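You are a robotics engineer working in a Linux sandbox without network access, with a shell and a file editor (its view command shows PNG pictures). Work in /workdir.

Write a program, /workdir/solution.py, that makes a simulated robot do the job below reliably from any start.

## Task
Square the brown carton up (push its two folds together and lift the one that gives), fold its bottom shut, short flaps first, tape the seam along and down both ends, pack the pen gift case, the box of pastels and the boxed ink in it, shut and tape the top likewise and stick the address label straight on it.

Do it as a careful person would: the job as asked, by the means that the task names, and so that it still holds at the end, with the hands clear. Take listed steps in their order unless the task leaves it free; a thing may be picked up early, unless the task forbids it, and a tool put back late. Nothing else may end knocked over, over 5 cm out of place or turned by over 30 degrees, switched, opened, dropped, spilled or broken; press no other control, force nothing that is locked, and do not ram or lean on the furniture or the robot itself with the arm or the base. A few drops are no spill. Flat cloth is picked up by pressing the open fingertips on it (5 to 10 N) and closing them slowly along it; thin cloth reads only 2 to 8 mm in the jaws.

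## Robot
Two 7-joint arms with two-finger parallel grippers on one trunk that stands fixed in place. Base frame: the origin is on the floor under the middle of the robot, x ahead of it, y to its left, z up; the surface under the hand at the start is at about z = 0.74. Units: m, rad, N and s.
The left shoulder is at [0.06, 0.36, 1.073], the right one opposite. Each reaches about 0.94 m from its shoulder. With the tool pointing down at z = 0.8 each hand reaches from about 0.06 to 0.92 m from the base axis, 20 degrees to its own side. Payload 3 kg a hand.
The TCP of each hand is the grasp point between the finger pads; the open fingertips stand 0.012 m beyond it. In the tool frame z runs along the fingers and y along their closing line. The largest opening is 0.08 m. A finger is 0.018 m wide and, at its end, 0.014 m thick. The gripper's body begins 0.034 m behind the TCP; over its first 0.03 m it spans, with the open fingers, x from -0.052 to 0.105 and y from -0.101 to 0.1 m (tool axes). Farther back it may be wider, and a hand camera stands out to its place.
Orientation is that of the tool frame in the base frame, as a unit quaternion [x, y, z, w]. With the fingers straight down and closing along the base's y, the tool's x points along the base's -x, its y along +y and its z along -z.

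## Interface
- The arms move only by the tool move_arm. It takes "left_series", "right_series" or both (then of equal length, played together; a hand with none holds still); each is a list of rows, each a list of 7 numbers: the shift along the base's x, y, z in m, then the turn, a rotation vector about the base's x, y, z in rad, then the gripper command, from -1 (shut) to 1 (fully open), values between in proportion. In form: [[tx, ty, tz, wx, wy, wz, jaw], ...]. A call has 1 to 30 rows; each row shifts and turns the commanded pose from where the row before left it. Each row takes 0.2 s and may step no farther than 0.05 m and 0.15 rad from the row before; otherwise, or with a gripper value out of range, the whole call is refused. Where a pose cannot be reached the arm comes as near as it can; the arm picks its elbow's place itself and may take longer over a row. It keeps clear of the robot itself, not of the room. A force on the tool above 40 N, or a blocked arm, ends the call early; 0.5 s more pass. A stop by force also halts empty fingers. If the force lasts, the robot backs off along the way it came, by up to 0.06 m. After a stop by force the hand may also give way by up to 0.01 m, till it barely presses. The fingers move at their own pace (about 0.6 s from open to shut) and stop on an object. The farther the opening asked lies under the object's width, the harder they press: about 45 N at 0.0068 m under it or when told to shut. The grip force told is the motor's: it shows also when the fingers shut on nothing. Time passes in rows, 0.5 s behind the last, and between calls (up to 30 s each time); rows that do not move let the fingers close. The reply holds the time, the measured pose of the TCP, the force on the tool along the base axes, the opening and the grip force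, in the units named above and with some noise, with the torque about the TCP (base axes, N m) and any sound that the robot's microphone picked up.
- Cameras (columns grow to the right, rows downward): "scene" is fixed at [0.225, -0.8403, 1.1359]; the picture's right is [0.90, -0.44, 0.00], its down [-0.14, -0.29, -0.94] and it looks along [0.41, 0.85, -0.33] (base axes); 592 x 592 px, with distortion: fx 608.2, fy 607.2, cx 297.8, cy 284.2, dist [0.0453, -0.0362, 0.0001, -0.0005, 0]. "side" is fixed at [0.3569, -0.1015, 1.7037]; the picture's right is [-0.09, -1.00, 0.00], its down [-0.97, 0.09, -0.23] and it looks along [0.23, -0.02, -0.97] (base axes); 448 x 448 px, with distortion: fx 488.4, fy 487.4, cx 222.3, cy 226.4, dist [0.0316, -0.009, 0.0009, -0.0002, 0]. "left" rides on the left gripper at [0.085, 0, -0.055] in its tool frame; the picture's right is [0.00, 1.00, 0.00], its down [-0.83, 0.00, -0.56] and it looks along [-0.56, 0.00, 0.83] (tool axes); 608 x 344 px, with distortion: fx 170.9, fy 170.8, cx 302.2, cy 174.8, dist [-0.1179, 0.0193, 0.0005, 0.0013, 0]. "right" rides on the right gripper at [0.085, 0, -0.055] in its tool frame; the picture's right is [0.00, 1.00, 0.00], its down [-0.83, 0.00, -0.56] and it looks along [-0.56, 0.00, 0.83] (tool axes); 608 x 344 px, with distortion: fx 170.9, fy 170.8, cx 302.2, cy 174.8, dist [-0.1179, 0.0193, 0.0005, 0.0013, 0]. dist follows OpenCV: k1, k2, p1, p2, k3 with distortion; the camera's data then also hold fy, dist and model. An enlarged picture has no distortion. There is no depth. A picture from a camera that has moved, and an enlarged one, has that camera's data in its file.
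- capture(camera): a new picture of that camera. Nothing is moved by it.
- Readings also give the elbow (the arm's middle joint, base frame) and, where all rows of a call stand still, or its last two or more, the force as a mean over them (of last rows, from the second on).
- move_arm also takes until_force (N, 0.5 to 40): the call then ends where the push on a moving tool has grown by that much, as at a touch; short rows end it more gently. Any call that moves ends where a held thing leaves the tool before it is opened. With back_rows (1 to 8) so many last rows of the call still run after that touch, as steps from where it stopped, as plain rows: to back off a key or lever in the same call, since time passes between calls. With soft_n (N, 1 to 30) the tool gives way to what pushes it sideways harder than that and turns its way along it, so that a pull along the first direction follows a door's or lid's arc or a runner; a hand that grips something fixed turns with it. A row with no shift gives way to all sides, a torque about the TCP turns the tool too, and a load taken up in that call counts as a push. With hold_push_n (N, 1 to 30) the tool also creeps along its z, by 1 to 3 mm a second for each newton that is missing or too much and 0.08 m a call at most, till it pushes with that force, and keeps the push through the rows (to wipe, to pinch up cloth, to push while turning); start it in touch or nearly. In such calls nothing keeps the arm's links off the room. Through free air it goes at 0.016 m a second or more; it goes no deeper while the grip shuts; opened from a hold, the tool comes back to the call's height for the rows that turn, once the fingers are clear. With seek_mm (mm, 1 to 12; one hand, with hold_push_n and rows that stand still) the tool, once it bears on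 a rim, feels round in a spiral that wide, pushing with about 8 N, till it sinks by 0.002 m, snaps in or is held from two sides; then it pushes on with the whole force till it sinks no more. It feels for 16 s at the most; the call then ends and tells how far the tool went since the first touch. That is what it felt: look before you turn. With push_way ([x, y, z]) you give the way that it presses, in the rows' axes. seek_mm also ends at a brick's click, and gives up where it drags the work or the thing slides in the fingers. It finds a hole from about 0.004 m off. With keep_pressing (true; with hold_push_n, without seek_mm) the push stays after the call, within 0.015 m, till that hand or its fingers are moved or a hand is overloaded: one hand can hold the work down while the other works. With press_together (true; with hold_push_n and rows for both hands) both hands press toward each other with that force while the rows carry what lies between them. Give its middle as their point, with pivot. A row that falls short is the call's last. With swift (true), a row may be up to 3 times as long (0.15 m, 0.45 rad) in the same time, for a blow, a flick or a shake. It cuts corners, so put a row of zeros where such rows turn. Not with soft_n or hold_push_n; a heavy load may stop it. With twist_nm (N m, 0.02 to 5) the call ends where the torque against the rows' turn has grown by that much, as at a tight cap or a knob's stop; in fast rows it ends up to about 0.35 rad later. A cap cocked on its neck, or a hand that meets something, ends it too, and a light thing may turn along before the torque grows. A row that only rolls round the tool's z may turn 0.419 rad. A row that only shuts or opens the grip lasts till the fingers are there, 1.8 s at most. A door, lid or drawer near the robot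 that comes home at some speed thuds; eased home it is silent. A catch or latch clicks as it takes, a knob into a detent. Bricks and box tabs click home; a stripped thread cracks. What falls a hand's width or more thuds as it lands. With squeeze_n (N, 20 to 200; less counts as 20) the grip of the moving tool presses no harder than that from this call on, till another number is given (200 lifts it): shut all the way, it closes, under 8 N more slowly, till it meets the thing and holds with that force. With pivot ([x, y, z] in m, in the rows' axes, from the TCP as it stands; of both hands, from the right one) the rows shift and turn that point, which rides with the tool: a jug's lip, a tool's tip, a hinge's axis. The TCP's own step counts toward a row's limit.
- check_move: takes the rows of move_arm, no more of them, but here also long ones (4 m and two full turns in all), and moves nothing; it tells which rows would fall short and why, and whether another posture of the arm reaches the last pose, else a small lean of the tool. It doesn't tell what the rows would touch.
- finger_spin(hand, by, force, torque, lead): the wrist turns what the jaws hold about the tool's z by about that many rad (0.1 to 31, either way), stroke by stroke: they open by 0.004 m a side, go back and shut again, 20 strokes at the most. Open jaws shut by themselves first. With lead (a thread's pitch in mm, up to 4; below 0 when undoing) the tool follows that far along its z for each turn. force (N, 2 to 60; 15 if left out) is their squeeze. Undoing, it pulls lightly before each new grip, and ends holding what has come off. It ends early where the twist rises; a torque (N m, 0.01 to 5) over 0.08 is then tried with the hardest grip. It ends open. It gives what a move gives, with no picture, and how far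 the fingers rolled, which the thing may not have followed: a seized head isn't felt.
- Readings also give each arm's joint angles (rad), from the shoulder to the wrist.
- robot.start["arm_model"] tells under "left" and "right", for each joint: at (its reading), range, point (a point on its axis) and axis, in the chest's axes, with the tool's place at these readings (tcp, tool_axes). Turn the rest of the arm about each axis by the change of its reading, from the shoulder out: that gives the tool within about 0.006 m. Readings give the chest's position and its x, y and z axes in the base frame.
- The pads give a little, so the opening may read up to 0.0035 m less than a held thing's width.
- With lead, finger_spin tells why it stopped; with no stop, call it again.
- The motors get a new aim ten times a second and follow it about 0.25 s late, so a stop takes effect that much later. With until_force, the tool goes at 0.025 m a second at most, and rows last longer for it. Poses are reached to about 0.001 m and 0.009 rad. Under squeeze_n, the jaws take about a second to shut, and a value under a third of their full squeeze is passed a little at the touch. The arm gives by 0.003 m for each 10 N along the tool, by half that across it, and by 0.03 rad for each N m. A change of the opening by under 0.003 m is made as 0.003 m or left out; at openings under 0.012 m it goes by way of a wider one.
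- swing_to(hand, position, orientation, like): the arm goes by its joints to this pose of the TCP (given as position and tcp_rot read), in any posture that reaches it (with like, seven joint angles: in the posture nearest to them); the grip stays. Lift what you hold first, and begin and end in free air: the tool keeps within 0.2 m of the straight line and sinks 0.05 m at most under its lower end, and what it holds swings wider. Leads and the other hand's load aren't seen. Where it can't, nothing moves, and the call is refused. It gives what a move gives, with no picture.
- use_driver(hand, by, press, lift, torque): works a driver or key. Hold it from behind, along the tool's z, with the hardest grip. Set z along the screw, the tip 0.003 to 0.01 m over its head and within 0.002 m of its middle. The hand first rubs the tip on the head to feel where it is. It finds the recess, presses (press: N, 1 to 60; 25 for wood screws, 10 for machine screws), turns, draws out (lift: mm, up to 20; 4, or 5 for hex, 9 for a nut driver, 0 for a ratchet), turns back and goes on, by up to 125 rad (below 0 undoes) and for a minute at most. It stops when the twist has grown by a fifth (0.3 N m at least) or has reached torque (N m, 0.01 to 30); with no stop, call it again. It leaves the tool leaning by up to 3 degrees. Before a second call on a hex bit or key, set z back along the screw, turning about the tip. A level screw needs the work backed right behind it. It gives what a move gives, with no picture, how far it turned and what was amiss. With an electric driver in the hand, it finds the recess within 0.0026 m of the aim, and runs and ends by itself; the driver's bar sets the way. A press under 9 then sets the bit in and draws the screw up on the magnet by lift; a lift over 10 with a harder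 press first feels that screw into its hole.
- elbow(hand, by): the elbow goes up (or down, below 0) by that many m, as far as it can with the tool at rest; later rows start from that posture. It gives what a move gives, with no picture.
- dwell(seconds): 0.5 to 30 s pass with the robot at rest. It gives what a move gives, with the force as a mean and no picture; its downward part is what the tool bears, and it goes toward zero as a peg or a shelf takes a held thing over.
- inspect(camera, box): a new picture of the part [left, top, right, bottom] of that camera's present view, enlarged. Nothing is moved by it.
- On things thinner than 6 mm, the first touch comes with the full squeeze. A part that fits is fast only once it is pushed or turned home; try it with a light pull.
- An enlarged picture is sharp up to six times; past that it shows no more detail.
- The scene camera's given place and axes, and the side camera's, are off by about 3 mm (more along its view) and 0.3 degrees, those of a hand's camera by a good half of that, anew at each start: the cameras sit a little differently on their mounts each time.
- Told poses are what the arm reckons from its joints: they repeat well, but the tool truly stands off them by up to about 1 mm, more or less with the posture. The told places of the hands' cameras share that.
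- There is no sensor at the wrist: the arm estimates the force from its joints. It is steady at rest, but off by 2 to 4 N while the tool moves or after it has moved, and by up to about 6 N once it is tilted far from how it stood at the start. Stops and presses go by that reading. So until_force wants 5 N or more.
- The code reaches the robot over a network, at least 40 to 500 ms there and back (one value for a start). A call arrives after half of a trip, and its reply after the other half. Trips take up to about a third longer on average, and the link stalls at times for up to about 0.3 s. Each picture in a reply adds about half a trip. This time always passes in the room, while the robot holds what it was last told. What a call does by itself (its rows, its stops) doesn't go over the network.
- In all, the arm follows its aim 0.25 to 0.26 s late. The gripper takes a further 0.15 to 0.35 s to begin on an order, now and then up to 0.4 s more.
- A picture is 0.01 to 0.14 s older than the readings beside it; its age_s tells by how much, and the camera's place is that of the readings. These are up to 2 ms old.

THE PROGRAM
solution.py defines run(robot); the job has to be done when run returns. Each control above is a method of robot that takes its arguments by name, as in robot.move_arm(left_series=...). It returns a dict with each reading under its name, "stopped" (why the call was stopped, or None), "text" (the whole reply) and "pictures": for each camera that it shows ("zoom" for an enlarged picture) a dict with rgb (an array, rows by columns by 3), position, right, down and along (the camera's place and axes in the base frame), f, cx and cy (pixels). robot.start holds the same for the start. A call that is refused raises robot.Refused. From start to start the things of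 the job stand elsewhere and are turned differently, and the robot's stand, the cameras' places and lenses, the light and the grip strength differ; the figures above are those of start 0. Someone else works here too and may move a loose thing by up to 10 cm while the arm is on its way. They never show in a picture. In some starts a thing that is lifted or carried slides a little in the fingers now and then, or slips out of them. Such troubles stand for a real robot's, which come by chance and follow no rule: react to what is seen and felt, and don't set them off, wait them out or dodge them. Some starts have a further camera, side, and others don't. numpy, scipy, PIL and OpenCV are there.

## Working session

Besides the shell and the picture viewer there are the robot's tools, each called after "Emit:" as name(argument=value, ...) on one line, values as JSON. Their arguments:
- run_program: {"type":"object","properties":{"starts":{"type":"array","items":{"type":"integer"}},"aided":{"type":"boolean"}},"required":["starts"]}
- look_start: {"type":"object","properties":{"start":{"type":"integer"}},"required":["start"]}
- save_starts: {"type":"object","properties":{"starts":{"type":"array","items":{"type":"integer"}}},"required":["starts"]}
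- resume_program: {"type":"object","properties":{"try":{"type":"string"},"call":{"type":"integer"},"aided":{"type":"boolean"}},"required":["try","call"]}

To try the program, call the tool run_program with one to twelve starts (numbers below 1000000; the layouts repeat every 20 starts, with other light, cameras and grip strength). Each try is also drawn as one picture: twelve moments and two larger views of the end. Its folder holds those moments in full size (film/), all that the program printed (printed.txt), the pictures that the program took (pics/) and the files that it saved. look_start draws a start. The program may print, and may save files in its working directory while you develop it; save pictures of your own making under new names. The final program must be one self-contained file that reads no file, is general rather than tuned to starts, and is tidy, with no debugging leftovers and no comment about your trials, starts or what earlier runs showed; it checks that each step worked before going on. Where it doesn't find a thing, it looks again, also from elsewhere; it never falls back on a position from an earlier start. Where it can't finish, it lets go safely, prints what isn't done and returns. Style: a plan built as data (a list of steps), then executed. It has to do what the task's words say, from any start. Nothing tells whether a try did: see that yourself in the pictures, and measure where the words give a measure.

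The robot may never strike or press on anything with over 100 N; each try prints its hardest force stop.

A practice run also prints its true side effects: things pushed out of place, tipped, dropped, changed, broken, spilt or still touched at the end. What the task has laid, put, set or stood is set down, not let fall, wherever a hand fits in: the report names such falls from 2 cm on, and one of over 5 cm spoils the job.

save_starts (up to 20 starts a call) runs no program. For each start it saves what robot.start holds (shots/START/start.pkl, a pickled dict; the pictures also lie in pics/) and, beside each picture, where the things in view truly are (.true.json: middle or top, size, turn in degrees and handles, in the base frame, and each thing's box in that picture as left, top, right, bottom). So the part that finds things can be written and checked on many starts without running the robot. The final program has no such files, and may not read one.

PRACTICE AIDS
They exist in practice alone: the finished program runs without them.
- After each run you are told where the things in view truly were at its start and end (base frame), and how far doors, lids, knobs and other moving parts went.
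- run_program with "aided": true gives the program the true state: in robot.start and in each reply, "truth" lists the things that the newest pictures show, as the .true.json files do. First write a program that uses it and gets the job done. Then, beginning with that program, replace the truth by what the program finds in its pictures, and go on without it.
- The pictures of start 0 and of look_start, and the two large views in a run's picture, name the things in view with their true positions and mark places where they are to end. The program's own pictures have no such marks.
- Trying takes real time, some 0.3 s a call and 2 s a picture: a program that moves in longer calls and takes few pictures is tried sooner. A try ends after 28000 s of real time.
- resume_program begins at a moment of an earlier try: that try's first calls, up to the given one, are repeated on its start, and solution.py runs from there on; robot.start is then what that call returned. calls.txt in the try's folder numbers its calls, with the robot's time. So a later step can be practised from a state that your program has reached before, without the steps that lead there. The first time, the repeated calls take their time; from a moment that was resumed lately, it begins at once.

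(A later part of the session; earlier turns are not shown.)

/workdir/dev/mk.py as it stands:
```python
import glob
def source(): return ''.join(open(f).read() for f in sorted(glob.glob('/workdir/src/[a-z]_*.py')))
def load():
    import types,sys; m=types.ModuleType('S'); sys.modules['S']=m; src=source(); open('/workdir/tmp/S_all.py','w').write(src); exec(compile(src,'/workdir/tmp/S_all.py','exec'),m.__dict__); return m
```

```bash
cd /workdir && cat dev/st.py
```

```text
from lib import *
from scipy.optimize import least_squares
TZ=0.74; TB=0.0032
class Box:
    def __init__(s,M,R,th): s.M=M; s.R=R; s.th=th; s.a,s.b,s.c=R.T
    def __repr__(s): return f"M{s.M.round(3)} a{s.a.round(2)} b{s.b.round(2)} th{s.th:.1f}"
def boxfit(b):
    T={n:t for n,t in b.truth.items() if n in b.fresh}
    def model(x,R0):
        R=Rot.from_rotvec(x[3:6]).as_matrix()@R0; th=x[6]; e=V(np.cos(th),np.sin(th),0); n=V(np.sin(th),-np.cos(th),0); r=[]
        W={'front':(-0.07*e,-Y),'back':(0.07*e,Y),'left':(-0.105*X,-n),'right':(0.105*X,n)}
        for w,(p,o) in W.items():
            k='brown carton' if w=='front' else w+' wall'
            if k in T: r+=list(x[:3]+R@(p+o*0.0016)-T[k]['centre'])
            if k in T and 'now' in T[k]: r.append(0.1*(th-rad(T[k]['now'] if w!='back' else 180-T[k]['now'])))
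            for end,sg in(('top',-1),('bottom',1)):
                k=f'{w} {end} flap'
                if k in T:
                    f=rad(T[k]['now']); h=0.048 if w in('front','back') else 0.0445
                    r+=list(x[:3]+R@(p+o*0.0016+Z*sg*h)-T[k]['pivot'])
                    r+=list(0.5*(x[:3]+R@(p+o*0.0016+Z*sg*h+0.035*(Z*sg*np.cos(f)-o*np.sin(f)))-T[k]['centre']))
        return np.array(r+[1e-6*x[6]]*7)
    best=None
    for R0 in Rot.create_group('O').as_matrix():
        o=least_squares(model,[.5,-.3,.8,0,0,0,1.5],args=(R0,),max_nfev=30)
        if 0<o.x[6]<3.14 and(best is None or o.cost<best[0]): best=(o.cost,o.x,R0)
        if best and best[0]<2e-5: break
    c,x,R0=best; B=Box(x[:3],Rot.from_rotvec(x[3:6]).as_matrix()@R0,deg(x[6])); b.p('   box',B,f'{c:.0e}'); return B
def at(p,R,q,w=None): return (np.asarray(p)-R@V(*q),R,w)
def flat(b):
    c=b.truth['brown carton']; a=rad(c['yaw']); u=V(np.cos(a),np.sin(a),0); A=V(*c['centre'])-0.105*u; A[2]=TZ; return A,u,np.cross(Z,u)
def drag(b,A1,yaw):
    A,u,v=flat(b); u1=V(np.cos(rad(yaw)),np.sin(rad(yaw)),0)
    P=A+0.175*u; P1=V(A1[0],A1[1],TZ)+0.175*u1; R=tool(-Z,-v); R1=tool(-Z,-np.cross(Z,u1))
    b.go(right=[(P+0.12*Z,R,0.08),(P+0.03*Z,)],tag='over')
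    b.go(right=(P+0.01*Z,),v=0.004,until_force=7,tag='touch'); z=b.cmd['right'][0][2]-0.001
    P[2]=P1[2]=z
    b.go(right=[(P,),((P+P1)/2,Rot.from_matrix([R,R1]).mean().as_matrix())],v=0.006,w=0.04,tag='drag'); b.carton()
    b.go(right=(P1,R1),v=0.006,w=0.04,tag='drag')
    b.go(right=(P1+0.1*Z,),tag='up'); b.carton()
def snap_open(b):
    A,u,v=flat(b)
    RL=rv(v,-9)@tool(-Z,-u); RR=rv(v,-10)@tool(-Z,u); tip=(0,0,0.012)
    pL=at(A-0.016*u+0.004*Z,RL,tip)[0]; pR=at(A+0.366*u+0.0035*Z,RR,tip)[0]
    b.go(left=(pL+V(0,0,.12),RL,0.05),right=(pR+V(0,0,.12),RR,0.05))
    b.go(left=(pL+0.002*Z,),right=(pR,),v=0.02)
    b.go(left=(pL-0.01*Z,),v=0.002,until_force=6)
    b.go(left=(b.cmd['left'][0]+0.014*u,),right=(pR-0.014*u,),v=0.003,tag='in')
    p0=b.cmd['right'][0].copy(); arc=lambda th:p0+0.14*((np.cos(rad(th))-1)*u+(np.sin(rad(th))-np.sin(rad(2)))*Z)
    b.go(right=(arc(12),),v=0.002,tag='up'); b.carton()
    b.go(left=(b.cmd['left'][0]-0.005*u,),right=(arc(12)+0.005*u,),v=0.003,tag='ease'); b.carton()
    b.go(right=[(arc(t)+0.005*u,) for t in(18,24,30,35)],v=0.008,tag='arc'); b.carton()
    b.go(right=[(arc(t)+0.009*u,) for t in(28,22,15)]+[(arc(15)+0.03*u,)],v=0.008,tag='rel'); b.carton()
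def overbend(b,thmax=147):
    A,u,v=flat(b); th0=11
    q=(-0.0105,0,-0.018); lean=lambda t:np.interp(t,[40,85],[10,35]); RR=lambda l:rv(v,-l)@tool(-Z,u)
    Cf=lambda uA,th:A+(uA+0.21+0.14*np.cos(rad(th)))*u+(2*TB+0.14*np.sin(rad(th)))*Z
    def corner(uA,th,du=0,dz=0): return at(Cf(uA,th)+du*u+dz*Z,RR(lean(th)),q)
    b.go(right=[corner(0,th0,0.02,0.01),corner(0,th0,0.008)],v=0.01,tag='seat')
    b.go(right=corner(0,th0,-0.02),v=0.003,until_force=7,tag='seat'); b.carton()
    d=(b.cmd['right'][0]-corner(0,th0)[0])@u; b.p('d',d); A=A+d*u
    pL,RL=b.cmd['left']; LQ=(-0.008,0,0.009); tipL=pL+RL@V(*LQ)
    b.go(right=corner(0,th0,-0.006),v=0.003,tag='load')
    sh=lambda t:np.interp(t,[44,64],[0,0.11])
    left=lambda t:at(tipL+sh(t)*u+np.interp(t,[32,44,60,76],[0,0.003,0.004,0.012])*Z,rv(v,-np.interp(t,[44,60,76],[9,14,34]))@tool(-Z,-u),LQ)
    for ths in((15,20,26,32),(38,44,50),(56,60,64,70),(76,81,86)):
        b.go(right=[corner(sh(t),t,-0.005) for t in ths],left=[left(t) for t in ths],v=0.01,tag=f'to{ths[-1]}'); b.carton()
    u0=sh(86); KQ=(-0.052,0,-0.05)
    k=b.cmd['right'][0]+b.cmd['right'][1]@V(*KQ)-Cf(u0,86); b.p('k',k@u,k[2])
    def cube(th,dz): return at(Cf(u0,th)+(k@u+0.003)*u+dz*Z,RR(np.interp(th,[104,135],[35,56])),KQ)
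    b.go(right=cube(86,-0.005),v=0.003,tag='press'); b.carton()
    b.go(left=[(b.cmd['left'][0]-0.015*u+0.01*Z,),(b.cmd['left'][0]-0.04*u+0.12*Z,),(b.cmd['left'][0]-0.2*u+0.2*Z,)],v=0.02,tag='left off'); b.show('',['right']); b.carton()
    for ths in((92,98,104),(110,116,122)):
        b.go(right=[cube(t,np.interp(t,[97,115],[-0.005,-0.001])) for t in ths],v=0.008,w=0.06,tag=f'to{ths[-1]}'); b.carton()
    stop(b,u)
def stop(b,u,hold=0):
    e=lambda t:0.14*(np.cos(rad(t))*u+np.sin(rad(t))*Z)
    p=b.cmd['right'][0]-e(125)
    b.go(right=[(p+e(t),) for t in(130,135,140,145)],v=0.003,until_force=10,tag='stop'); b.carton()
    if hold: b.wait(hold)
    p=b.cmd['right'][0]-e(135); b.p('cube z',(b.cmd['right'][0]+b.cmd['right'][1]@V(-0.052,0,-0.05))[2]-TZ-2*TB-0.099)
    for ths in((130,124,118),(112,106,100),(95,90)):
        b.go(right=[(p+e(t)-0.001*Z,) for t in ths],v=0.008,tag=f'back{ths[-1]}'); b.carton()
    b.go(right=(b.cmd['right'][0]+0.01*Z,),v=0.003,tag='lift'); b.carton()
    b.go(right=[(b.cmd['right'][0]+0.02*Z+0.01*u,),(b.cmd['right'][0]+0.08*Z+0.1*u,tool(-Z,u))],v=0.02,tag='off'); b.carton()
TQ=(-0.0075,0,0.0105)
def wallpose(P,n,d,t=40,w=0.05):
    R=tool(-(n*np.cos(rad(t))+d*np.sin(rad(t))),n*np.sin(rad(t))-d*np.cos(rad(t))); return at(P,R,TQ,w)
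def gauge(b):
    B=boxfit(b); u=B.a*np.sign(-B.a[1]); M=B.M.copy(); M[2]=TZ
    if abs(B.th-90)>20: raise Abort
    def P(g,up=0): return dict(left=wallpose(M-(0.1082+g)*u+(0.13+up)*Z,-u,Z,45),right=wallpose(M+(0.1082+g)*u+(0.045+up)*Z,u,Z,45))
    b.go(**P(0.05,0.12),tag='gauge'); b.go(**P(0.025),v=0.012); b.go(**P(0.0),v=0.003,tag='gauged'); b.carton()
    b.go(**P(0.02),v=0.01); b.go(**P(0.04,0.08)); b.carton()
def flip(b,phi,off,sgn=-1,pre=0.005,to=None):
    """quarter turn about the long axis; sgn -1: the near side goes up"""
    B=boxfit(b); u=B.a*np.sign(-B.a[1]); u[2]=0; u/=np.linalg.norm(u); v=np.cross(Z,u); M=B.M
    half=lambda w:max(abs(w@B.b)*0.0732,0)+(0.118 if w@B.c<0 or not b.shut else 0.052)*abs(w@B.c)
    d0=rv(u,-sgn*phi)@Z
    def P(g,ang=0,M1=M):
        Q=rv(u,sgn*ang); return {h:wallpose(M1+Q@(off[0]*v+off[1]*Z)+s*(0.1082+g)*u,s*u,Q@d0) for h,s in(('left',-1),('right',1))}
    b.go(**P(0.03,0,M+0.08*Z),tag='near'); b.go(**P(0.012),v=0.01)
    b.go(**P(-0.01),v=0.002,until_force=6,tag='clamp')
    g=np.mean([(b.cmd[h][0]-P(0)[h][0])@u*s for h,s in(('left',-1),('right',1))]); b.p('g',g); g-=pre
    b.go(**P(g),v=0.002,tag='hold'); b.carton()
    b.snap('clamp',at=M+0.05*Z,size=0.6)
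    def lift(ang):
        Q=rv(u,sgn*ang); dn=Q.T@(-Z); return V(M[0],M[1],TZ+half(dn))
    b.go(**P(g,0,M+0.02*Z),v=0.005,tag='lift'); boxfit(b)
    if to is not None:
        M=V(to[0],to[1],M[2]); b.go(**P(g,0,M+0.02*Z),v=0.01,tag='shift'); boxfit(b)
    for a0 in(0,30,60):
        ways=[P(g,a,lift(a)+0.015*Z) for a in np.arange(5,31,5)+a0]
        b.go(left=[x['left'] for x in ways],right=[x['right'] for x in ways],v=0.02,w=0.11,tag='turn'); B1=boxfit(b)
        if abs(B1.M[2]-lift(a0+30)[2]-0.015)>0.02: raise Abort
    b.go(**P(g,90,lift(90)+0.0005*Z),v=0.004,tag='down'); b.carton()
    b.snap('down',at=M+0.05*Z,size=0.6)
    b.go(**P(0.02,90,lift(90)),v=0.005,tag='open'); b.go(**P(0.05,90,lift(90)+0.1*Z),tag='up'); b.carton(); boxfit(b)

def guard(f):
    def run(robot):
        b=Bot(robot); b.cam('scene'); b.shut=False
        try: f(b)
        except Exception as e: b.p('ABORT',__import__('traceback').format_exc()[-500:] if not isinstance(e,Abort) else ''); b.snap('abort',at=V(0.5,-0.3,0.85),size=0.7)
    return run
def wp(P,n,d,t,w=0.05):
    """tips on a wall with outward normal n, the hand raised by t toward d, camera on the d side"""
    c,s=np.cos(rad(t)),np.sin(rad(t)); R=tool(-(n*c+d*s),-n*s+d*c); return at(P,R,(0.008,0,0.0115),w)
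def flip2(b,off,roll0,shut=0,sgn=-1,N=7,to=None,t=0,w=0.025):
    """off: clamp axis (v,z) from the middle; roll0: camera's angle from up, + toward far"""
    B=boxfit(b); u=B.a*np.sign(-B.a[1]); u[2]=0; u/=np.linalg.norm(u); v=np.cross(Z,u); M=B.M
    half=lambda w:abs(w@B.b)*0.0732+(0.118 if w@B.c<0 or not shut else 0.052)*abs(w@B.c)
    d0=rv(u,-roll0)@Z
    def P(gl,gr,ang=0,M1=M):
        Q=rv(u,sgn*ang); A=M1+Q@(off[0]*v+off[1]*Z)
        return dict(left=wallpose(A-(0.1082+gl)*u,-u,Z,42,0.0),right=at(A+(0.1082+gr)*u,tool(-u,Q@d0),(0,0,0.012),w))
    b.go(**P(0.03,0.03,0,M+0.12*Z),tag='near'); b.go(**P(0.012,0.012),v=0.015)
    b.go(**P(-0.01,-0.01),v=0.002,until_force=6,tag='clamp')
    gl,gr=[(b.cmd[h][0]-P(0,0)[h][0])@u*s for h,s in(('left',-1),('right',1))]; b.p('g',gl,gr); gl-=0.00045*N; gr-=0.00045*N
    b.go(**P(gl,gr),v=0.002,tag='hold')
    lift=lambda ang:V(M[0],M[1],TZ+half(rv(u,sgn*ang).T@(-Z)))
    b.go(**P(gl,gr,0,M+0.02*Z),v=0.005,tag='lift'); b.cam('left'); boxfit(b)
    if to is not None:
        M=V(to[0],to[1],M[2]); b.go(**P(gl,gr,0,M+0.02*Z),v=0.01,tag='shift')
    for a0 in(0,45):
        ways=[P(gl,gr,a,lift(a)+0.02*Z) for a in np.arange(5,46,5)+a0]
        b.go(left=[x['left'] for x in ways],right=[x['right'] for x in ways],v=0.02,w=0.11,tag='turn'); b.snap('turn',at=M+0.05*Z,size=0.6); B1=boxfit(b)
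        if abs(B1.M[2]-lift(a0+45)[2]-0.02)>0.02: raise Abort
    b.go(**P(gl,gr,90,lift(90)),v=0.004,tag='down')
    b.go(**P(0.02,0.02,90,lift(90)),v=0.005,tag='open'); b.go(**P(0.05,0.05,90,lift(90)+0.15*Z),tag='up'); b.snap('down',at=M+0.05*Z,size=0.6); boxfit(b)
from arm import Arm, arms
ARMS=arms(15)
def swing(b,h,pose,seed):
    p,R=pose[:2]; q,e,m=ARMS[h].ik(p,R,seed); b.p('swing',h,q.round(2),f'{e:.3f} {m:.2f}')
    b.note(b.r.swing_to(hand=h,position=[float(x) for x in p],orientation=[float(x) for x in Rot.from_matrix(R).as_quat()],like=[float(x) for x in q]))
    b.cmd[h]=b.pose(h); b.p('   got',np.round(b.last[h+'_joint angles'],2),b.last['stopped'])
def joints(b): b.p('   q',*[np.round(b.last[h+'_joint angles'],2) for h in('left','right')])
QL=V(0.69,0.81,0.1,1.92,2.27,1.24,0.27); QR=V(-0.3,0.4,-0.5,2.2,1.2,1.7,0.3)
def flip3(b,off,roll0,shut=0,sgn=-1,N=6,to=None,t=0,w=0.03,enter=False):
    B=boxfit(b); u=B.a*np.sign(-B.a[1]); u[2]=0; u/=np.linalg.norm(u); v=np.cross(Z,u); M=B.M
    half=lambda w:abs(w@B.b)*0.0732+(0.118 if w@B.c<0 or not shut else 0.052)*abs(w@B.c)
    d0=rv(u,-roll0)@Z
    def P(g,ang=0,M1=M):
        Q=rv(u,sgn*ang); A=M1+Q@(off[0]*v+off[1]*Z)
        return {h:wp(A+s*(0.1082+g)*u,s*u,Q@d0,t,w) for h,s in(('left',-1),('right',1))}
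    if enter:
        top=P(0.04,0,V(M[0],M[1],0.98)); swing(b,'left',top['left'],QL); swing(b,'right',top['right'],QR)
    b.go(**P(0.03,0,M+0.12*Z),tag='near'); b.go(**P(0.012),v=0.015); joints(b)
    b.go(**P(-0.01),v=0.002,until_force=6,tag='clamp')
    g=np.mean([(b.cmd[h][0]-P(0)[h][0])@u*s for h,s in(('left',-1),('right',1))]); b.p('g',g); g-=0.00045*N
    b.go(**P(g),v=0.002,tag='hold')
    lift=lambda ang:V(M[0],M[1],TZ+half(rv(u,sgn*ang).T@(-Z)))
    b.go(**P(g,0,M+0.02*Z),v=0.005,tag='lift'); b.cam('left'); boxfit(b)
    if to is not None:
        M=V(to[0],to[1],M[2]); b.go(**P(g,0,M+0.02*Z),v=0.01,tag='shift')
    for a0 in(0,45):
        ways=[P(g,a,lift(a)+0.02*Z) for a in np.arange(5,46,5)+a0]
        b.go(left=[x['left'] for x in ways],right=[x['right'] for x in ways],v=0.02,w=0.11,tag='turn'); b.snap('turn',at=M+0.05*Z,size=0.6); B1=boxfit(b)
        if abs(B1.M[2]-lift(a0+45)[2]-0.02)>0.02: raise Abort
    b.go(**P(g,90,lift(90)),v=0.004,tag='down'); joints(b)
    b.go(**P(0.02,90,lift(90)),v=0.005,tag='open'); b.go(**P(0.05,90,lift(90)+0.15*Z),tag='up'); b.snap('down',at=M+0.05*Z,size=0.6); boxfit(b)
QDL=V(0.9,0.6,0,1.6,0,1.0,0.9); QDR=V(0,0,0,2.2,0,1.0,0)
def upframe(b):
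    B=boxfit(b); u=B.a*np.sign(-B.a[1]); u[2]=0; u/=np.linalg.norm(u); return B.M,u,np.cross(Z,u)
def shortp(M,u,v,phi,r=None,dv=-0.035,up=0):
    r=r or np.interp(phi,[0,90,135],[0.06,0.047,0.038]); c,s=np.cos(rad(phi)),np.sin(rad(phi)); out={}
    for h,sg in(('left',-1),('right',1)):
        P=M+sg*0.1066*u+0.0445*Z+r*(c*Z-sg*s*u)+0.0096*(sg*c*u+s*Z)+dv*v+up*Z
        out[h]=(P+sg*0.047*u+0.005*Z,tool(-Z,-v),0.08)
    return out
def both(ps): return {h:[p[h] for p in ps] for h in ps[0]}
def longp(M,u,v,phi,up=0,lam=25,du=0.055,r=0.055):
    c,s=np.cos(rad(phi)),np.sin(rad(phi)); out={}
    tau=np.interp(phi,[40,65],[18,0]); w=np.interp(phi,[35,60,90],[0.08,0.052,0.036])
    for h,sg in(('left',-1),('right',1)):
        P=M+sg*du*u+sg*(0.0716-r*s+0.0016*c)*v+(0.048+r*c+0.0016*s+up)*Z
        R=rv(u,-sg*tau)@rv(v,sg*lam)@tool(-Z,sg*u); y=np.sign(R[:,1]@v)*sg
        out[h]=at(P,R,(0,y*w/2,0.0115),w)
    return out
def longq(M,u,v,phi,up=0,du=0.04,lam=(20,25)):
    c,s=np.cos(rad(phi)),np.sin(rad(phi)); out={}; r=np.interp(phi,[0,90],[0.056,0.044])
    for h,sg,l in(('left',-1,lam[0]),('right',1,lam[1])):
        P=M+sg*du*u+sg*(0.0716-r*s+0.0076*c)*v+(0.048+r*c+0.0076*s+up)*Z
        out[h]=at(P,rv(u,-sg*l)@tool(-Z,sg*v),(-0.003,0,0.0055),0.08)
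    return out
def holdp(M,u,v,phi,U=-0.06,up=0,lam=8,r=0.052):
    c,s=np.cos(rad(phi)),np.sin(rad(phi)); w=2*(0.0716-r*s+0.0016*c)
    return at(M+U*u+(0.048+r*c+0.0016*s+up)*Z,rv(v,-lam)@tool(-Z,-u),(0,0,0.012),min(w,0.08))
def ingun(al,cam=1,gx=0.055,gz=0.003):
    """tool pose in the gun's frame; cam +1: camera toward the roll"""
    s,c=np.sin(rad(al)),np.cos(rad(al)); return V(gx,0,gz),tool(V(s,0,-c),cam*V(c,0,s))
def gunpose(r,T,psi,G):
    s,c=np.sin(rad(psi)),np.cos(rad(psi)); Rg=Gf(-(s*T+c*Z),-(c*T-s*Z)); return r+Rg@(G[0]-ROLLER),Rg@G[1]
def tapeway(C,T,top):
    P=lambda a,z:V(C[0],C[1],top)+a*T+z*Z
    return [(P(-0.12,-0.055),-50),(P(-0.12,0),-45),(P(-0.108,0.012),-25),(P(0,0.012),-20),(P(0.108,0.012),10),(P(0.12,0),40),(P(0.12,-0.055),55),(P(0.12,-0.055),30)]
def takegun(b,G,pre=True):
    b.cam('right'); b.truth.setdefault('blue tape gun',__import__('lay').things(15)['blue tape gun'])
    if pre: b.go(right=(b.cmd['right'][0]+0.03*Z-0.08*Y,))
    for k in range(3):
        o,g=gun_true(b); Rg=rv(Z,g['yaw']); p=o+Rg@G[0]; R=Rg@G[1]; b.p('gun',o,g['yaw'])
        b.go(right=[(p+(0.2 if k==0 else 0.08)*Z,R,0.06),(p-0.06*R[:,2],)],tag='gun'); b.go(right=(p,),v=0.01); b.grip('right',0,n=6)
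        if b.go(right=(p+0.05*Z,),v=0.01)['stopped']: b.cam('right'); continue
        b.go(right=(p+0.25*Z,),tag='lifted'); return
def hops(b,h,pose,seed,zmin=0.95,step=0.7):
    a=ARMS[h]; q1,e,m=a.ik(*pose[:2],seed); q0=np.array(b.last[h+'_joint angles']); n=int(np.abs(q1-q0).max()/step)+1
    for k in range(1,n):
        q=q0+(q1-q0)*k/n; p,R=a.fk(q)[:2]; p[2]=max(p[2],zmin); b.p('via',p.round(2))
        try: swing(b,h,(p,R),q)
        except b.r.Refused: b.p('refused')
    swing(b,h,pose,q1)
def lookp(c,E,tilt=35):
    d=E-c; d[2]=0; d/=np.linalg.norm(d); R=tool(-Z+np.tan(rad(tilt))*d,-d); return (c-R@V(0.085,0,-0.055),R)
def dirs(be): u=V(np.cos(rad(be)),np.sin(rad(be)),0); return u,np.cross(Z,u)
def frameT(b,be=205):
    B=boxfit(b); u=B.a*np.sign(B.a@dirs(be)[0]); u[2]=0; u/=np.linalg.norm(u); b.p('   bearing',round(deg(np.arctan2(u[1],u[0]))%360,1)); return B.M,u,np.cross(Z,u)
def pinchturn(b,M,u,v,to,be):
    P=lambda M,u,v,up=0,w=0.05:(M+0.1066*u+(0.0445+0.07-0.015+up)*Z,tool(-Z,-v),w)
    b.go(right=[P(M,u,v,0.06),P(M,u,v)],v=0.02,tag='on'); b.grip('right',0,n=6,squeeze_n=20); b.cam('right'); b.carton()
    M1=V(to[0],to[1],M[2]); a0=deg(np.arctan2(u[1],u[0]))%360
    b.go(right=[P(M+(M1-M)*t,*dirs(a0+(be-a0)*t),0.002,0) for t in np.linspace(0,1,6)],v=0.008,w=0.06,tag='turn'); b.cam('right'); b.carton()
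    b.go(right=P(M1,*dirs(be),0,0)); b.grip('right',0.04,squeeze_n=200); b.go(right=P(M1,*dirs(be),0.08,0.04)); b.cam('right'); b.carton()
def shorts(b,M,u,v,top=160,hold=0):
    P=lambda *a,**k:shortp(M,u,v,*a,**k)
    b.go(**P(-15,up=0.08),tag='over'); b.go(**P(-12),v=0.02,tag='beside'); joints(b)
    b.go(**both([P(a) for a in np.arange(0,136,9)]),v=0.01,tag='to135')
    b.go(**both([P(a) for a in np.linspace(140,top,5)]),v=0.002,until_force=10,tag='more'); b.cam('left'); b.carton()
    if hold: b.wait(hold)
    b.go(**both([P(a) for a in np.arange(135,39,-12)]+[P(0,up=0.08)]),v=0.015,tag='back'); b.cam('left'); b.carton()
def longs(b,M,u,v,a0=-15):
    P=lambda *a,**k:longq(M,u,v,*a,**k)
    top=P(a0,up=0.08,du=0.08); b.go(**top,tag='over'); joints(b)
    b.go(**P(a0,up=0.04)); b.go(**P(a0),v=0.01,tag='beside'); joints(b)
    b.go(**both([P(a) for a in np.arange(a0+5,91,5)]),v=0.008,w=0.05,tag='to90'); b.cam('left'); b.carton(); joints(b); b.wait(8)
    b.go(**both([P(a) for a in np.arange(80,29,-10)]+[P(20,up=0.06),P(0,up=0.08,du=0.1)]),v=0.015,tag='off'); b.cam('left'); b.carton()
def pinchlong(b,M,u,v,to,be,h='right'):
    sg=1 if h=='right' else -1
    P=lambda M,u,v,up=0,w=0.05:(M+sg*0.0716*v+(0.048+0.07-0.018+up)*Z,tool(-Z,u),w)
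    b.go(**{h:[P(M,u,v,0.06),P(M,u,v)]},v=0.02,tag='on'); b.grip(h,0,n=6,squeeze_n=20)
    M1=V(to[0],to[1],M[2]); a0=deg(np.arctan2(u[1],u[0]))%360
    b.go(**{h:[P(M+(M1-M)*t,*dirs(a0+(be-a0)*t),0.0,0) for t in np.linspace(0,1,6)]},v=0.008,w=0.06,tag='turn'); b.cam(h); boxfit(b); b.carton()
    b.grip(h,0.04,squeeze_n=200); b.go(**{h:P(M1,*dirs(be),0.08,0.04)}); b.cam(h); b.carton()
def holdT(M,u,v,phi,U,up=0,lam=8,r=0.052):
    c,s=np.cos(rad(phi)),np.sin(rad(phi)); w=2*(0.0716-r*s+0.0016*c)
    return at(M+U*u+(0.048+r*c+0.0016*s+up)*Z,rv(v,lam*np.sign(U))@tool(-Z,u),(0,0,0.012),min(w,0.08))
def takegun2(b,G):
    for k in range(3):
        o,g=gun_true(b); Rg=rv(Z,g['yaw']); p=o+Rg@G[0]; R=Rg@G[1]; b.p('gun',o,g['yaw'])
        b.go(right=[(p+(0.2 if k==0 else 0.08)*Z,R,0.06),(p+0.05*Z,)],tag='gun'); b.go(right=(p,),v=0.01); b.grip('right',0,n=6)
        if b.go(right=(p+0.03*Z,),v=0.006)['stopped'] or b.go(right=(p+0.2*Z,),v=0.01,tag='lifted')['stopped']: b.cam('right'); continue
        return
def getgun(b,G,goal,**kw):
    for k in range(4):
        if not(0.018<b.last['right_opening']<0.026 and b.last['right_grasp_force']>10):
            p=b.cmd['right'][0]
            b.go(right=(V(.45,-.55,1.02),DOWN,0.06),**kw); b.cam('right')
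            o,g=gun_true(b); Rg=rv(Z,g['yaw']); p=o+Rg@G[0]; R=Rg@G[1]; b.p('gun',o,g['yaw'],g['tilt'])
            if g['tilt']>5: raise Abort
            b.go(right=[(p+0.1*Z,R,0.06),(p+0.04*Z,)],tag='gun',**kw); b.go(right=(p,),v=0.01,**kw); b.grip('right',0,n=6)
            if b.go(right=(p+0.02*Z,),v=0.006,**kw)['stopped'] or b.go(right=(p+0.1*Z,),v=0.015,tag='lifted',**kw)['stopped']: b.wait(1); continue
        if b.go(right=goal,v=0.02,w=0.08,tag='upright',**kw)['stopped']: b.wait(1); continue
        return
def putgun(b,G,o,yaw):
    Rg=rv(Z,yaw); p=o+Rg@G[0]; R=Rg@G[1]
    b.go(right=(p+0.12*Z,R,0),v=0.02,w=0.08,tag='gun over'); b.go(right=(p+0.012*Z,),v=0.015)
    b.go(right=(p-0.006*Z,),v=0.003,until_force=6,tag='gun down'); b.grip('right',0.06); b.go(right=(p+0.15*Z,)); b.cam('right'); g=b.truth['blue tape gun']; b.p('gun',g['handles'],g['yaw'],g['tilt'])
def flipv(b,be,off,roll0,sgn,t0=0,t1=0,N=6,w=0.04,enter=False,to=None):
    """quarter turn about v; off: (u,z) of the clamp from the middle; sgn +1: the robot's side goes down"""
    B=boxfit(b); v=B.b*np.sign(B.b@dirs(be)[1]); v[2]=0; v/=np.linalg.norm(v); u=np.cross(v,Z); M=B.M
    half=lambda d:abs(d@B.a)*0.1082+(0.118 if d@B.c<0 else 0.0496)*abs(d@B.c)
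    d0=rv(v,roll0)@Z
    def P(g,ang=0,M1=M):
        Q=rv(v,sgn*ang); A=M1+Q@(off[0]*u+off[1]*Z)
        return {h:wp(A+s*(0.0732+g)*v,s*v,Q@d0,t0+(t1-t0)*ang/90,w) for h,s in(('left',-1),('right',1))}
    if enter:
        top=P(0.04,0,V(M[0],M[1],1.0)); swing(b,'left',top['left'],QL); swing(b,'right',top['right'],QR)
    b.go(**P(0.025,0,M+0.06*Z),tag='near'); b.go(**P(0.012),v=0.015); joints(b)
    b.go(**P(-0.01),v=0.002,until_force=6,tag='clamp')
    g=np.mean([(b.cmd[h][0]-P(0)[h][0])@v*s for h,s in(('left',-1),('right',1))]); b.p('g',g); g-=0.00045*N
    b.go(**P(g),v=0.002,tag='hold')
    lift=lambda ang:V(M[0],M[1],TZ+half(rv(v,sgn*ang).T@(-Z)))
    b.go(**P(g,0,M+0.02*Z),v=0.005,tag='lift'); b.cam('left'); boxfit(b)
    if to is not None:
        M=V(to[0],to[1],M[2]); b.go(**P(g,0,M+0.02*Z),v=0.01,tag='shift')
    for a0 in(0,45):
        ways=[P(g,a,lift(a)+0.02*Z) for a in np.arange(5,46,5)+a0]
        b.go(**both(ways),v=0.02,w=0.11,tag='turn'); b.cam('left'); B1=boxfit(b)
        if abs(B1.M[2]-lift(a0+45)[2]-0.02)>0.02: raise Abort
    b.go(**P(g,90,lift(90)),v=0.004,tag='down'); joints(b); b.snap('down',at=M,size=0.9)
    b.go(**P(0.02,90,lift(90)),v=0.005,tag='open'); b.go(**P(0.03,90,lift(90)+0.07*Z),tag='up'); b.cam('left'); boxfit(b); b.carton()
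def near_yaw(y,ref,per): return y+per*round((ref-y)/per)
def movegood(b,name,to,z=0.772,h='left'):
    b.cam(h); t=b.truth[name]; R=down(near_yaw(t['yaw'],0,90)); p=V(*t['centre'][:2],z); q=V(*to,z)
    b.go(**{h:[(V(*p[:2],1.0),R,0.08),(p+0.05*Z,)]}); b.go(**{h:(p,)},v=0.012); b.grip(h,0,n=7,squeeze_n=20)
    b.go(**{h:[(p+0.05*Z,),(q+0.05*Z,),(q+0.004*Z,)]},v=0.015); b.go(**{h:(q-0.005*Z,)},v=0.002,until_force=5,tag='set'); b.grip(h,0.08); b.go(**{h:(V(*to,1.0),)},squeeze_n=200)
def flapq(M,u,v,phi,side,up=0,du=0.04,lam=(20,20),r=None):
    c,s=np.cos(rad(phi)),np.sin(rad(phi)); out={}; r=r or np.interp(abs(phi),[0,90],[0.056,0.046]); e=0.0076*side
    for h,sg,l in(('left',-1,lam[0]),('right',1,lam[1])):
        P=M+sg*du*u+sg*(0.0716-r*s+e*c)*v+(0.048+r*c+e*s+up)*Z
        out[h]=at(P,rv(u,-sg*l)@tool(-Z,sg*v),(-0.003*side,0,0.0055),0.08)
    return out
def splay(b,M,u,v,to=-95,hold=3):
    P=lambda a,**k:flapq(M,u,v,a,-1,**k)
    b.go(**P(14,up=0.08),tag='over'); b.go(**P(14),v=0.012,tag='inside')
    b.go(**both([P(a) for a in np.linspace(8,to,20)]),v=0.008,tag='out'); b.cam('left'); b.carton(); b.wait(hold); b.snap('splay',at=M,size=0.6)
    b.go(**both([P(a) for a in np.linspace(to+10,-30,6)]+[P(-25,up=0.1,du=0.08)]),v=0.012,tag='off'); b.cam('left'); b.carton()
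def pack(b,name,off,above,pitch,a,s,be,zt,pick_be):
    b.go(left=(V(0.42,0.0,1.0),DOWN,0.08)); b.cam('left'); t=b.truth[name]; L,W,H=t['size']; M,u,v=frameT(b)
    y=near_yaw(t['yaw'],pick_be,180 if off else 90); d=dirs(y)[0]; n=np.cross(Z,d)
    p=V(*t['centre'][:2],TZ+H+above)-off*d; R=rv(n,-pitch)@tool(-Z,d); w=min(W+0.02,0.08)
    b.go(left=[(p+0.15*Z,R,w),(p+0.03*Z,)],w=0.14); b.go(left=(p,),v=0.008,tag='on'); b.grip('left',0,n=7,squeeze_n=20)
    b.go(left=[(p+0.03*Z,),(V(*p[:2],1.0),)],v=0.015,tag='lift'); b.cam('left'); b.p(b.truth[name])
    q=M+a*u+s*v; q[2]=1.0; b0=deg(np.arctan2(u[1],u[0]))%360; R=tool(-Z,dirs(b0+be)[0])
    b.go(left=[((q+b.cmd['left'][0])/2,tool(-Z,dirs((y+b0+be)/2)[0])),(q,R)],v=0.02,tag='over'); joints(b); b.cam('left'); b.p(b.truth[name])
    q[2]=zt; b.go(left=(q+0.03*Z,),v=0.015); b.go(left=(q,),v=0.004,tag='down'); b.cam('left'); b.p(b.truth[name]); b.carton()
    b.grip('left',W+0.005); b.cam('left'); b.p(b.truth[name]); b.go(left=(q+0.03*Z,),v=0.008); b.go(left=(q+0.16*Z,),squeeze_n=200); b.snap('packed','left',at=M,size=0.3); b.carton()
    if be<-90: b.go(left=(q+0.19*Z,tool(-Z,dirs(b0-90)[0])))
def shortq(M,u,v,phi,dv=-0.035,up=0,lean=0):
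    r=np.interp(phi,[0,90,135],[0.06,0.043,0.038]); c,s=np.cos(rad(phi)),np.sin(rad(phi)); out={}; w=np.interp(phi,[10,65],[0.014,0.08])
    for h,sg in(('left',-1),('right',1)):
        P=M+sg*0.1066*u+0.0445*Z+r*(c*Z-sg*s*u)+0.0096*(sg*c*u+s*Z)+dv*v+up*Z
        R=rv(v,-lean*(sg>0)*np.interp(phi,[10,70],[1,0.5]))@tool(-Z,-v); y=-sg*np.sign(R[:,1]@u)
        out[h]=at(P,R,(0,y*(w/2+0.007),0.005),w)
    return out
def shorts2(b,M,u,v,top=160,hold=0,**k):
    P=lambda a,**kk:shortq(M,u,v,a,**k,**kk)
    b.go(**P(-15,up=0.08),tag='over'); b.go(**P(-12),v=0.02,tag='beside'); joints(b)
    b.go(**both([P(a) for a in np.arange(0,127,7)]),v=0.01,tag='to126')
    b.go(**both([P(a) for a in np.linspace(130,top,5)]),v=0.002,until_force=10,tag='more'); b.cam('left'); b.carton()
    if hold: b.go(**P(top)); b.wait(hold)
    b.go(**both([P(a) for a in np.arange(135,70,-12)]+[P(70,up=0.1)]),v=0.015,tag='back'); b.cam('left'); b.carton()
def scoop(M,u,v,phi,up=0,out=0,du=0.04,lam=(22,25)):
    if phi>=-22: return flapq(M,u,v,phi,1,up,du,lam)
    c,s=np.cos(rad(phi)),np.sin(rad(phi)); o={}
    for h,sg,l in(('left',-1,lam[0]),('right',1,lam[1])):
        P=M+sg*du*u+sg*(0.0716-0.07*s+0.0016*c+out)*v+(0.048+0.07*c+0.0016*s+up)*Z
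        o[h]=at(P,rv(u,-sg*l)@tool(-Z,sg*v),(-0.009,0,np.interp(phi,[-80,-22],[-0.018,-0.008])),0.08)
    return o
def longs2(b,M,u,v):
    P=lambda *a,**k:scoop(M,u,v,*a,**k)
    b.go(**P(-80,up=0.14,out=0.015),tag='over'); joints(b)
    b.go(**P(-80,out=0.012),v=0.015,tag='beside'); b.snap('beside',at=M,size=0.6)
    b.go(**both([P(a) for a in np.arange(-80,-39,4)]),v=0.004,tag='to-40'); b.cam('left'); b.carton()
    b.go(**both([P(a) for a in np.arange(-35,91,5)]),v=0.008,w=0.05,tag='to90'); b.cam('left'); b.carton(); joints(b); b.wait(8)
    b.go(**both([P(a) for a in np.arange(80,29,-10)]+[P(20,up=0.06),P(0,up=0.08,du=0.1)]),v=0.015,tag='off'); b.cam('left'); b.carton()
def scoop3(M,u,v,phi,up=0,out=0,du=0.04):
    c,s=np.cos(rad(phi)),np.sin(rad(phi)); o={}
    lam=np.interp(phi,[-80,-45,-15],[42,42,22]); r=np.interp(phi,[-80,-50,0,90],[0.058,0.056,0.056,0.046])
    for h,sg in(('left',-1),('right',1)):
        P=M+sg*du*u+sg*(0.0716-r*s+0.0076*c+out)*v+(0.048+r*c+0.0076*s+up)*Z
        o[h]=at(P,rv(u,-sg*lam)@tool(-Z,sg*v),(-0.003,0,0.0055),0.08)
    return o
```

```bash
cd /workdir && cat dev/lib.py dev/lay.py dev/see; cat tmp/survey.py; cat tmp/sv.py; cat tmp/t8.py; ls runs | tail -30
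```

```text
import numpy as np, json, time, cv2
from PIL import Image
from scipy.spatial.transform import Rotation as Rot
from ortho import project, ortho
np.set_printoptions(precision=4,suppress=True,linewidth=200)
rad=np.radians; deg=np.degrees
X,Y,Z=np.eye(3)
def rv(axis,a): return Rot.from_rotvec(np.asarray(axis,float)/np.linalg.norm(axis)*rad(a)).as_matrix()
DOWN=np.diag([-1.,1,-1])
def tool(z,x):
    z=np.asarray(z,float); z=z/np.linalg.norm(z); x=np.asarray(x,float); x=x-z*(x@z); x/=np.linalg.norm(x)
    return np.stack([x,np.cross(z,x),z],1)
def down(yaw): return rv(Z,yaw)@DOWN
def V(*a): return np.array(a,float)
def jaw(w): return float(np.clip(w/0.04-1,-1,1))
class Abort(Exception): pass
class Bot:
    def __init__(s,robot):
        s.r=robot; s.log=open('log.txt','w'); s.n=0; s.last=robot.start; s.truth={}
        s.note(robot.start)
        if 'left_position' not in robot.start: s.note(robot.dwell(seconds=0.5))
        s.cmd={h:s.pose(h) for h in ('left','right')}
        s.w={h:(s.last[h+'_opening'] if s.last[h+'_grasp_force']<5 else 0.0) for h in ('left','right')}
    def p(s,*a): print(*a,file=s.log,flush=True)
    def note(s,r):
        if 'left_position' in r: s.last=r
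        s.fresh=set()
        for t in r.get('truth') or []: s.truth[t['name'].replace('brown carton ','')]=t; s.fresh.add(t['name'].replace('brown carton ',''))
        return r
    def pose(s,h): return np.array(s.last[h+'_position']), Rot.from_quat(s.last[h+'_tcp_rot']).as_matrix()
    def force(s,h): return np.array(s.last[h+'_contact_force'])
    def go(s,left=None,right=None,v=0.03,w=0.12,tag='',sync=False,**kw):
        """left/right: list of (p,R,width); None keeps the value"""
        ways={h:(x if isinstance(x,list) else [x]) for h,x in (('left',left),('right',right)) if x is not None}
        for h in ways:
            if sync: s.cmd[h]=s.pose(h)
        cur={h:s.cmd[h]+(s.w[h],) for h in ways}; rows={h:[] for h in ways}; poses={h:[] for h in ways}
        for i in range(max(len(x) for x in ways.values())):
            seg={}; n=1
            for h,x in ways.items():
                g=x[min(i,len(x)-1)]; g=tuple(g)+(None,)*(3-len(g)); g=tuple(c if a is None else a for a,c in zip(g,cur[h]))
                d=np.asarray(g[0])-cur[h][0]; a=Rot.from_matrix(g[1]@cur[h][1].T).as_rotvec()
                n=max(n,int(np.ceil(np.linalg.norm(d)/v-1e-6)),int(np.ceil(np.linalg.norm(a)/w-1e-6))); seg[h]=(d,a,g)
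            for h,(d,a,g) in seg.items():
                for k in range(1,n+1):
                    rows[h].append([*map(float,d/n),*map(float,a/n),jaw(g[2])])
                    poses[h].append((cur[h][0]+d*k/n,Rot.from_rotvec(a*k/n).as_matrix()@cur[h][1],g[2]))
                cur[h]=(np.asarray(g[0],float),g[1],g[2])
        N=len(next(iter(rows.values())))
        for i in range(0,N,30):
            r=s.note(s.r.move_arm(**{h+'_series':x[i:i+30] for h,x in rows.items()},**kw))
            for h in ways:
                g=poses[h][min(i+29,N-1)]; s.cmd[h]=g[:2]; s.w[h]=g[2]
            if r['stopped'] or 'hold_push_n' in kw or 'soft_n' in kw:
                for h in ways: s.cmd[h]=s.pose(h)
            if r['stopped']: break
        s.show(tag,ways)
        if r['stopped'] and 'limit' in r['stopped']: raise Abort
        return r
    def show(s,tag,hands=('left','right')):
        r=s.last; o=f"[{r['time_s']:.0f}] {tag}"
        for h in hands:
            p,R=s.pose(h); e=p-s.cmd[h][0]; ea=deg(Rot.from_matrix(R@s.cmd[h][1].T).magnitude())
            I=lambda a:','.join(str(int(round(x))) for x in a); o+=f" |{h[0].upper()} {I(p*1000)} e{I(e*1000)} {ea:.0f}d F{I(s.force(h))}"+(f" o{r[h+'_opening']*1000:.1f}/{r[h+'_grasp_force']:.0f}" if r[h+'_grasp_force']>4 else '')
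        if r['stopped']: o+=' STOP '+str(r['stopped']).replace('the force on the tool','F').replace('stopped in ','')[:48]
        for k in r:
            if 'sound' in k or 'hear' in k: o+=f' {k}:{r[k]}'
        s.p(o)
    def grip(s,h,w,n=4,**kw):
        r=s.note(s.r.move_arm(**{h+'_series':[[0,0,0,0,0,0,jaw(w)]]*n},**kw)); s.w[h]=w; s.show('grip',[h]); return r
    def wait(s,t=0.5): s.note(s.r.dwell(seconds=t))
    def snap(s,name,cam='scene',at=None,size=0.5):
        if at is None:
            r=s.note(s.r.capture(camera=cam)); p=r['pictures'][cam]
        else:
            c=s.cam(cam); uv,z=project(c,at); h=size*c['f']/z/2; H,W=c['rgb'].shape[:2]; h=min(h,min(H,W)/2-1)
            u=np.clip(uv[0],h,W-h); v=np.clip(uv[1],h,H-h)
            r=s.note(s.r.inspect(camera=cam,box=[int(u-h),int(v-h),int(u+h),int(v+h)])); p=r['pictures']['zoom']
        s.n+=1; f=f's{s.n:02d}_{name}'; Image.fromarray(p['rgb']).save(f+'.png')
        json.dump({k:(v.tolist() if hasattr(v,'tolist') else v) for k,v in p.items() if k!='rgb'},open(f+'.json','w'))
        return p
    def cam(s,cam):
        if not hasattr(s,'cams'): s.cams=dict(s.r.start.get('pictures') or {})
        if cam not in s.cams or cam in('left','right'): s.cams[cam]=s.note(s.r.capture(camera=cam))['pictures'][cam]
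        return s.cams[cam]
    def carton(s,tag=''):
        T=s.truth; c=T.get('brown carton'); o=f'   carton {tag}: '
        if c: o+=f"{c['centre']} yaw {c['yaw']} tilt {c['tilt']}{'' if 'brown carton' in s.fresh else '(old)'} |"
        for n in sorted(T):
            if 'now' in T[n] and n in s.fresh and (abs(T[n]['now'])>1.5 or 'wall' in n) and n not in('back wall',): o+=' '+''.join(w[0] for w in n.split()).upper()+f"={T[n]['now']:.0f}"
        s.p(o)
def Gf(gx,gy): gx=np.array(gx,float); gy=np.array(gy,float); return np.stack([gx,gy,np.cross(gx,gy)],1)
ROLLER=V(0.234,-0.039,0)
def gun_true(b):
    g=b.truth['blue tape gun']; return V(*g['handles'][0]), g
import json,glob,numpy as np,cv2,sys
sys.path.insert(0,'/workdir/dev')
from ortho import load,project
def things(s):
    T={}
    for f in glob.glob(f'/workdir/shots/{s}/pics/*.true.json'):
        for t in json.load(open(f))['things']: T[t['name']]=t
    return T
if __name__=='__main__':
    tiles=[]
    res=0.004
    xs=np.arange(1.1,0.15,-res); ys=np.arange(0.55,-0.95,-res)
    Xg,Yg=np.meshgrid(xs,ys,indexing='ij'); P=np.stack([Xg,Yg,0*Xg+0.74],-1)
    for s in range(20):
        im=np.zeros(P.shape,'u1'); best=np.zeros(P.shape[:2])-9
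        for n in('left','right'):
            c=load(f'/workdir/shots/{s}/pics/000_{n}.png'); uv,z=project(c,P); d=P-c['position']; r=np.hypot(d@c['right'],d@c['down'])/z
            ok=(z>0)&(r<2.3)&(uv[...,0]>0)&(uv[...,0]<607)&(uv[...,1]>0)&(uv[...,1]<343); sc=np.where(ok,-np.linalg.norm(d,axis=-1),-9)
            w=cv2.remap(c['rgb'],uv[...,0].astype('f4'),uv[...,1].astype('f4'),cv2.INTER_LINEAR); m=sc>best; im[m]=w[m]; best[m]=sc[m]
        im=np.ascontiguousarray(im)
        px=lambda p:(int((0.55-p[1])/res),int((1.1-p[0])/res))
        for x in(0.3,0.5,0.7,0.9):
            for y in(-0.8,-0.6,-0.4,-0.2,0,0.2,0.4): cv2.circle(im,px((x,y)),2 if (x,y)!=(0.5,0) else 4,(255,255,0),-1)
        cv2.putText(im,str(s),(3,15),0,0.6,(255,255,255),2)
        tiles.append(im)
    out=np.vstack([np.hstack(tiles[i:i+4]) for i in range(0,20,4)]); cv2.imwrite('/workdir/tmp/v.png',out[...,::-1]); print(out.shape)
#!/bin/bash
# see [cols] [scale] [run]
R=${3:-$(ls -d /workdir/runs/* | tail -1)}
echo $R; cut -c1-260 $R/log.txt; grep -A12 Traceback $R/printed.txt
ls $R/s[0-9]*.png >/dev/null 2>&1 && python3 /workdir/dev/tile.py /workdir/tmp/v.png ${1:-$(ls $R/s[0-9]*.png | wc -l | awk '{print ($1>4)?4:$1}')} ${2:-0.75} $R/s[0-9]*.png

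import pickle
def run(robot):
    b=Body(robot); out={'start':{k:v for k,v in robot.start.items() if k!='pictures'},'shots':[]}
    def shoot(hands=HANDS):
        for h in hands:
            r=b.call('capture',camera=h); out['shots'].append(dict(hand=h,picture=r['pictures'][h],truth=r.get('truth'),poses={k:tuple(b.pose(k)) for k in HANDS},keys=list(r)))
    b.travel(BASE,left=Pose(vec(0.42,0.08,TRAVEL),down(180),0.08),right=Pose(vec(0.42,-0.42,TRAVEL),down(180),0.08)); shoot()
    b.travel(BASE,left=Pose(vec(0.58,0.04,TRAVEL),down(180),0.08),right=Pose(vec(0.58,-0.5,TRAVEL),down(180),0.08)); shoot()
    r=robot.move_arm(left_series=[[0,0,0,0,0,0,1]]); out['movekeys']=list(r); out['movepics']=list(r.get('pictures') or [])
    pickle.dump(out,open('survey.pkl','wb'))
import sys,pickle,glob; sys.path.insert(0,'/workdir/dev')
import mk,numpy as np,cv2,lay; S=mk.load(); from S import *
np.set_printoptions(precision=3,suppress=True,linewidth=200)
def data(s):
    d=pickle.load(open(glob.glob(f'/workdir/runs/09[45]_start{s}/survey.pkl')[0],'rb')); T=lay.things(s)
    for sh in d['shots']:
        for t in sh['truth'] or []: T[t['name']]=t
    return d,T
def views(d,k,tc=None):
    sh=d['shots'][2*k:2*k+2]; hid=np.vstack([hand_balls(Pose(*sh[0]['poses'][h])) for h in HANDS])
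    return [View(x['picture'],tc,hid) for x in sh]
def rgb(v):
    c=v.colours+v.table_colour; im=(np.exp(c[...,2])[...,None]*np.exp(np.dstack([c[...,0],0*c[...,0],-c[...,1]]))).clip(0,255).astype('u1'); im[v.valid==0]//=3; return im
def crop(v,P,im,half=50,k=3):
    c=v.project(np.array(P)); return cv2.resize(cv2.getRectSubPix(im,(2*half,2*half),tuple(map(float,c))),None,fx=k,fy=k,interpolation=cv2.INTER_CUBIC)
from sv import *
import time
def scene(s):
    if s<10: d,T=data(s); vs=views(d,0)
    else: T=lay.things(s); st=pickle.load(open(f'/workdir/shots/{s}/start.pkl','rb')); vs=[View(st['pictures'][h]) for h in HANDS]
    tb=find_table(vs); fl=find_flat(vs,tb); lf=find_leaflet(vs,tb,fl)
    t=T.get('address label'); lab=Spot(*t['centre'][:2],t['yaw']+90) if t else find_label(vs,0.075,lambda p:on_table(tb,[p]))
    t=T.get('blue tape gun'); gun=Spot(*t['handles'][0][:2],t['yaw']) if t else find_gun(vs,tb)
    goods={n:(Good(Spot(*T[k]['centre'][:2],T[k]['yaw']),GOODS[n]) if k in T else find_good(vs,n,lambda p:on_table(tb,[p]))) for n,k in(('pen case','pen gift case'),('pastels','box of pastels'),('ink','boxed ink'))}
    tb=tb._replace(left=round((tb.left-0.01)/0.05)*0.05+0.01); tb=tb._replace(right=tb.left-0.9)
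    if s in(10,14): tb=tb._replace(front={10:0.315,14:0.41}[s])
    return dict(tb=tuple(tb),fl=tuple(fl),lf=tuple(lf),lab=tuple(lab),gun=gun and tuple(gun),goods={n:g and tuple(g.spot) for n,g in goods.items()})
if __name__=='__main__':
    out={s:scene(s) for s in range(20)}; pickle.dump(out,open('scenes.pkl','wb'))
    for s,c in out.items(): print(s,*[np.round(c[k],2 if k=='tb' else 3) if c[k] else None for k in('tb','lf','gun')],[n for n,g in c['goods'].items() if g is None])
074_start15
075_start15
076_start15
077_start15
078_start15
079_start15
080_start15
081_start15
082_start15
083_start15
084_start15
085_start15
086_start15
087_start15
088_start15
089_start15
090_start15
091_start15
092_start15
093_start15
094_start0
094_start1
094_start2
094_start3
094_start4
094_start5
094_start6
094_start7
094_start8
094_start9
```

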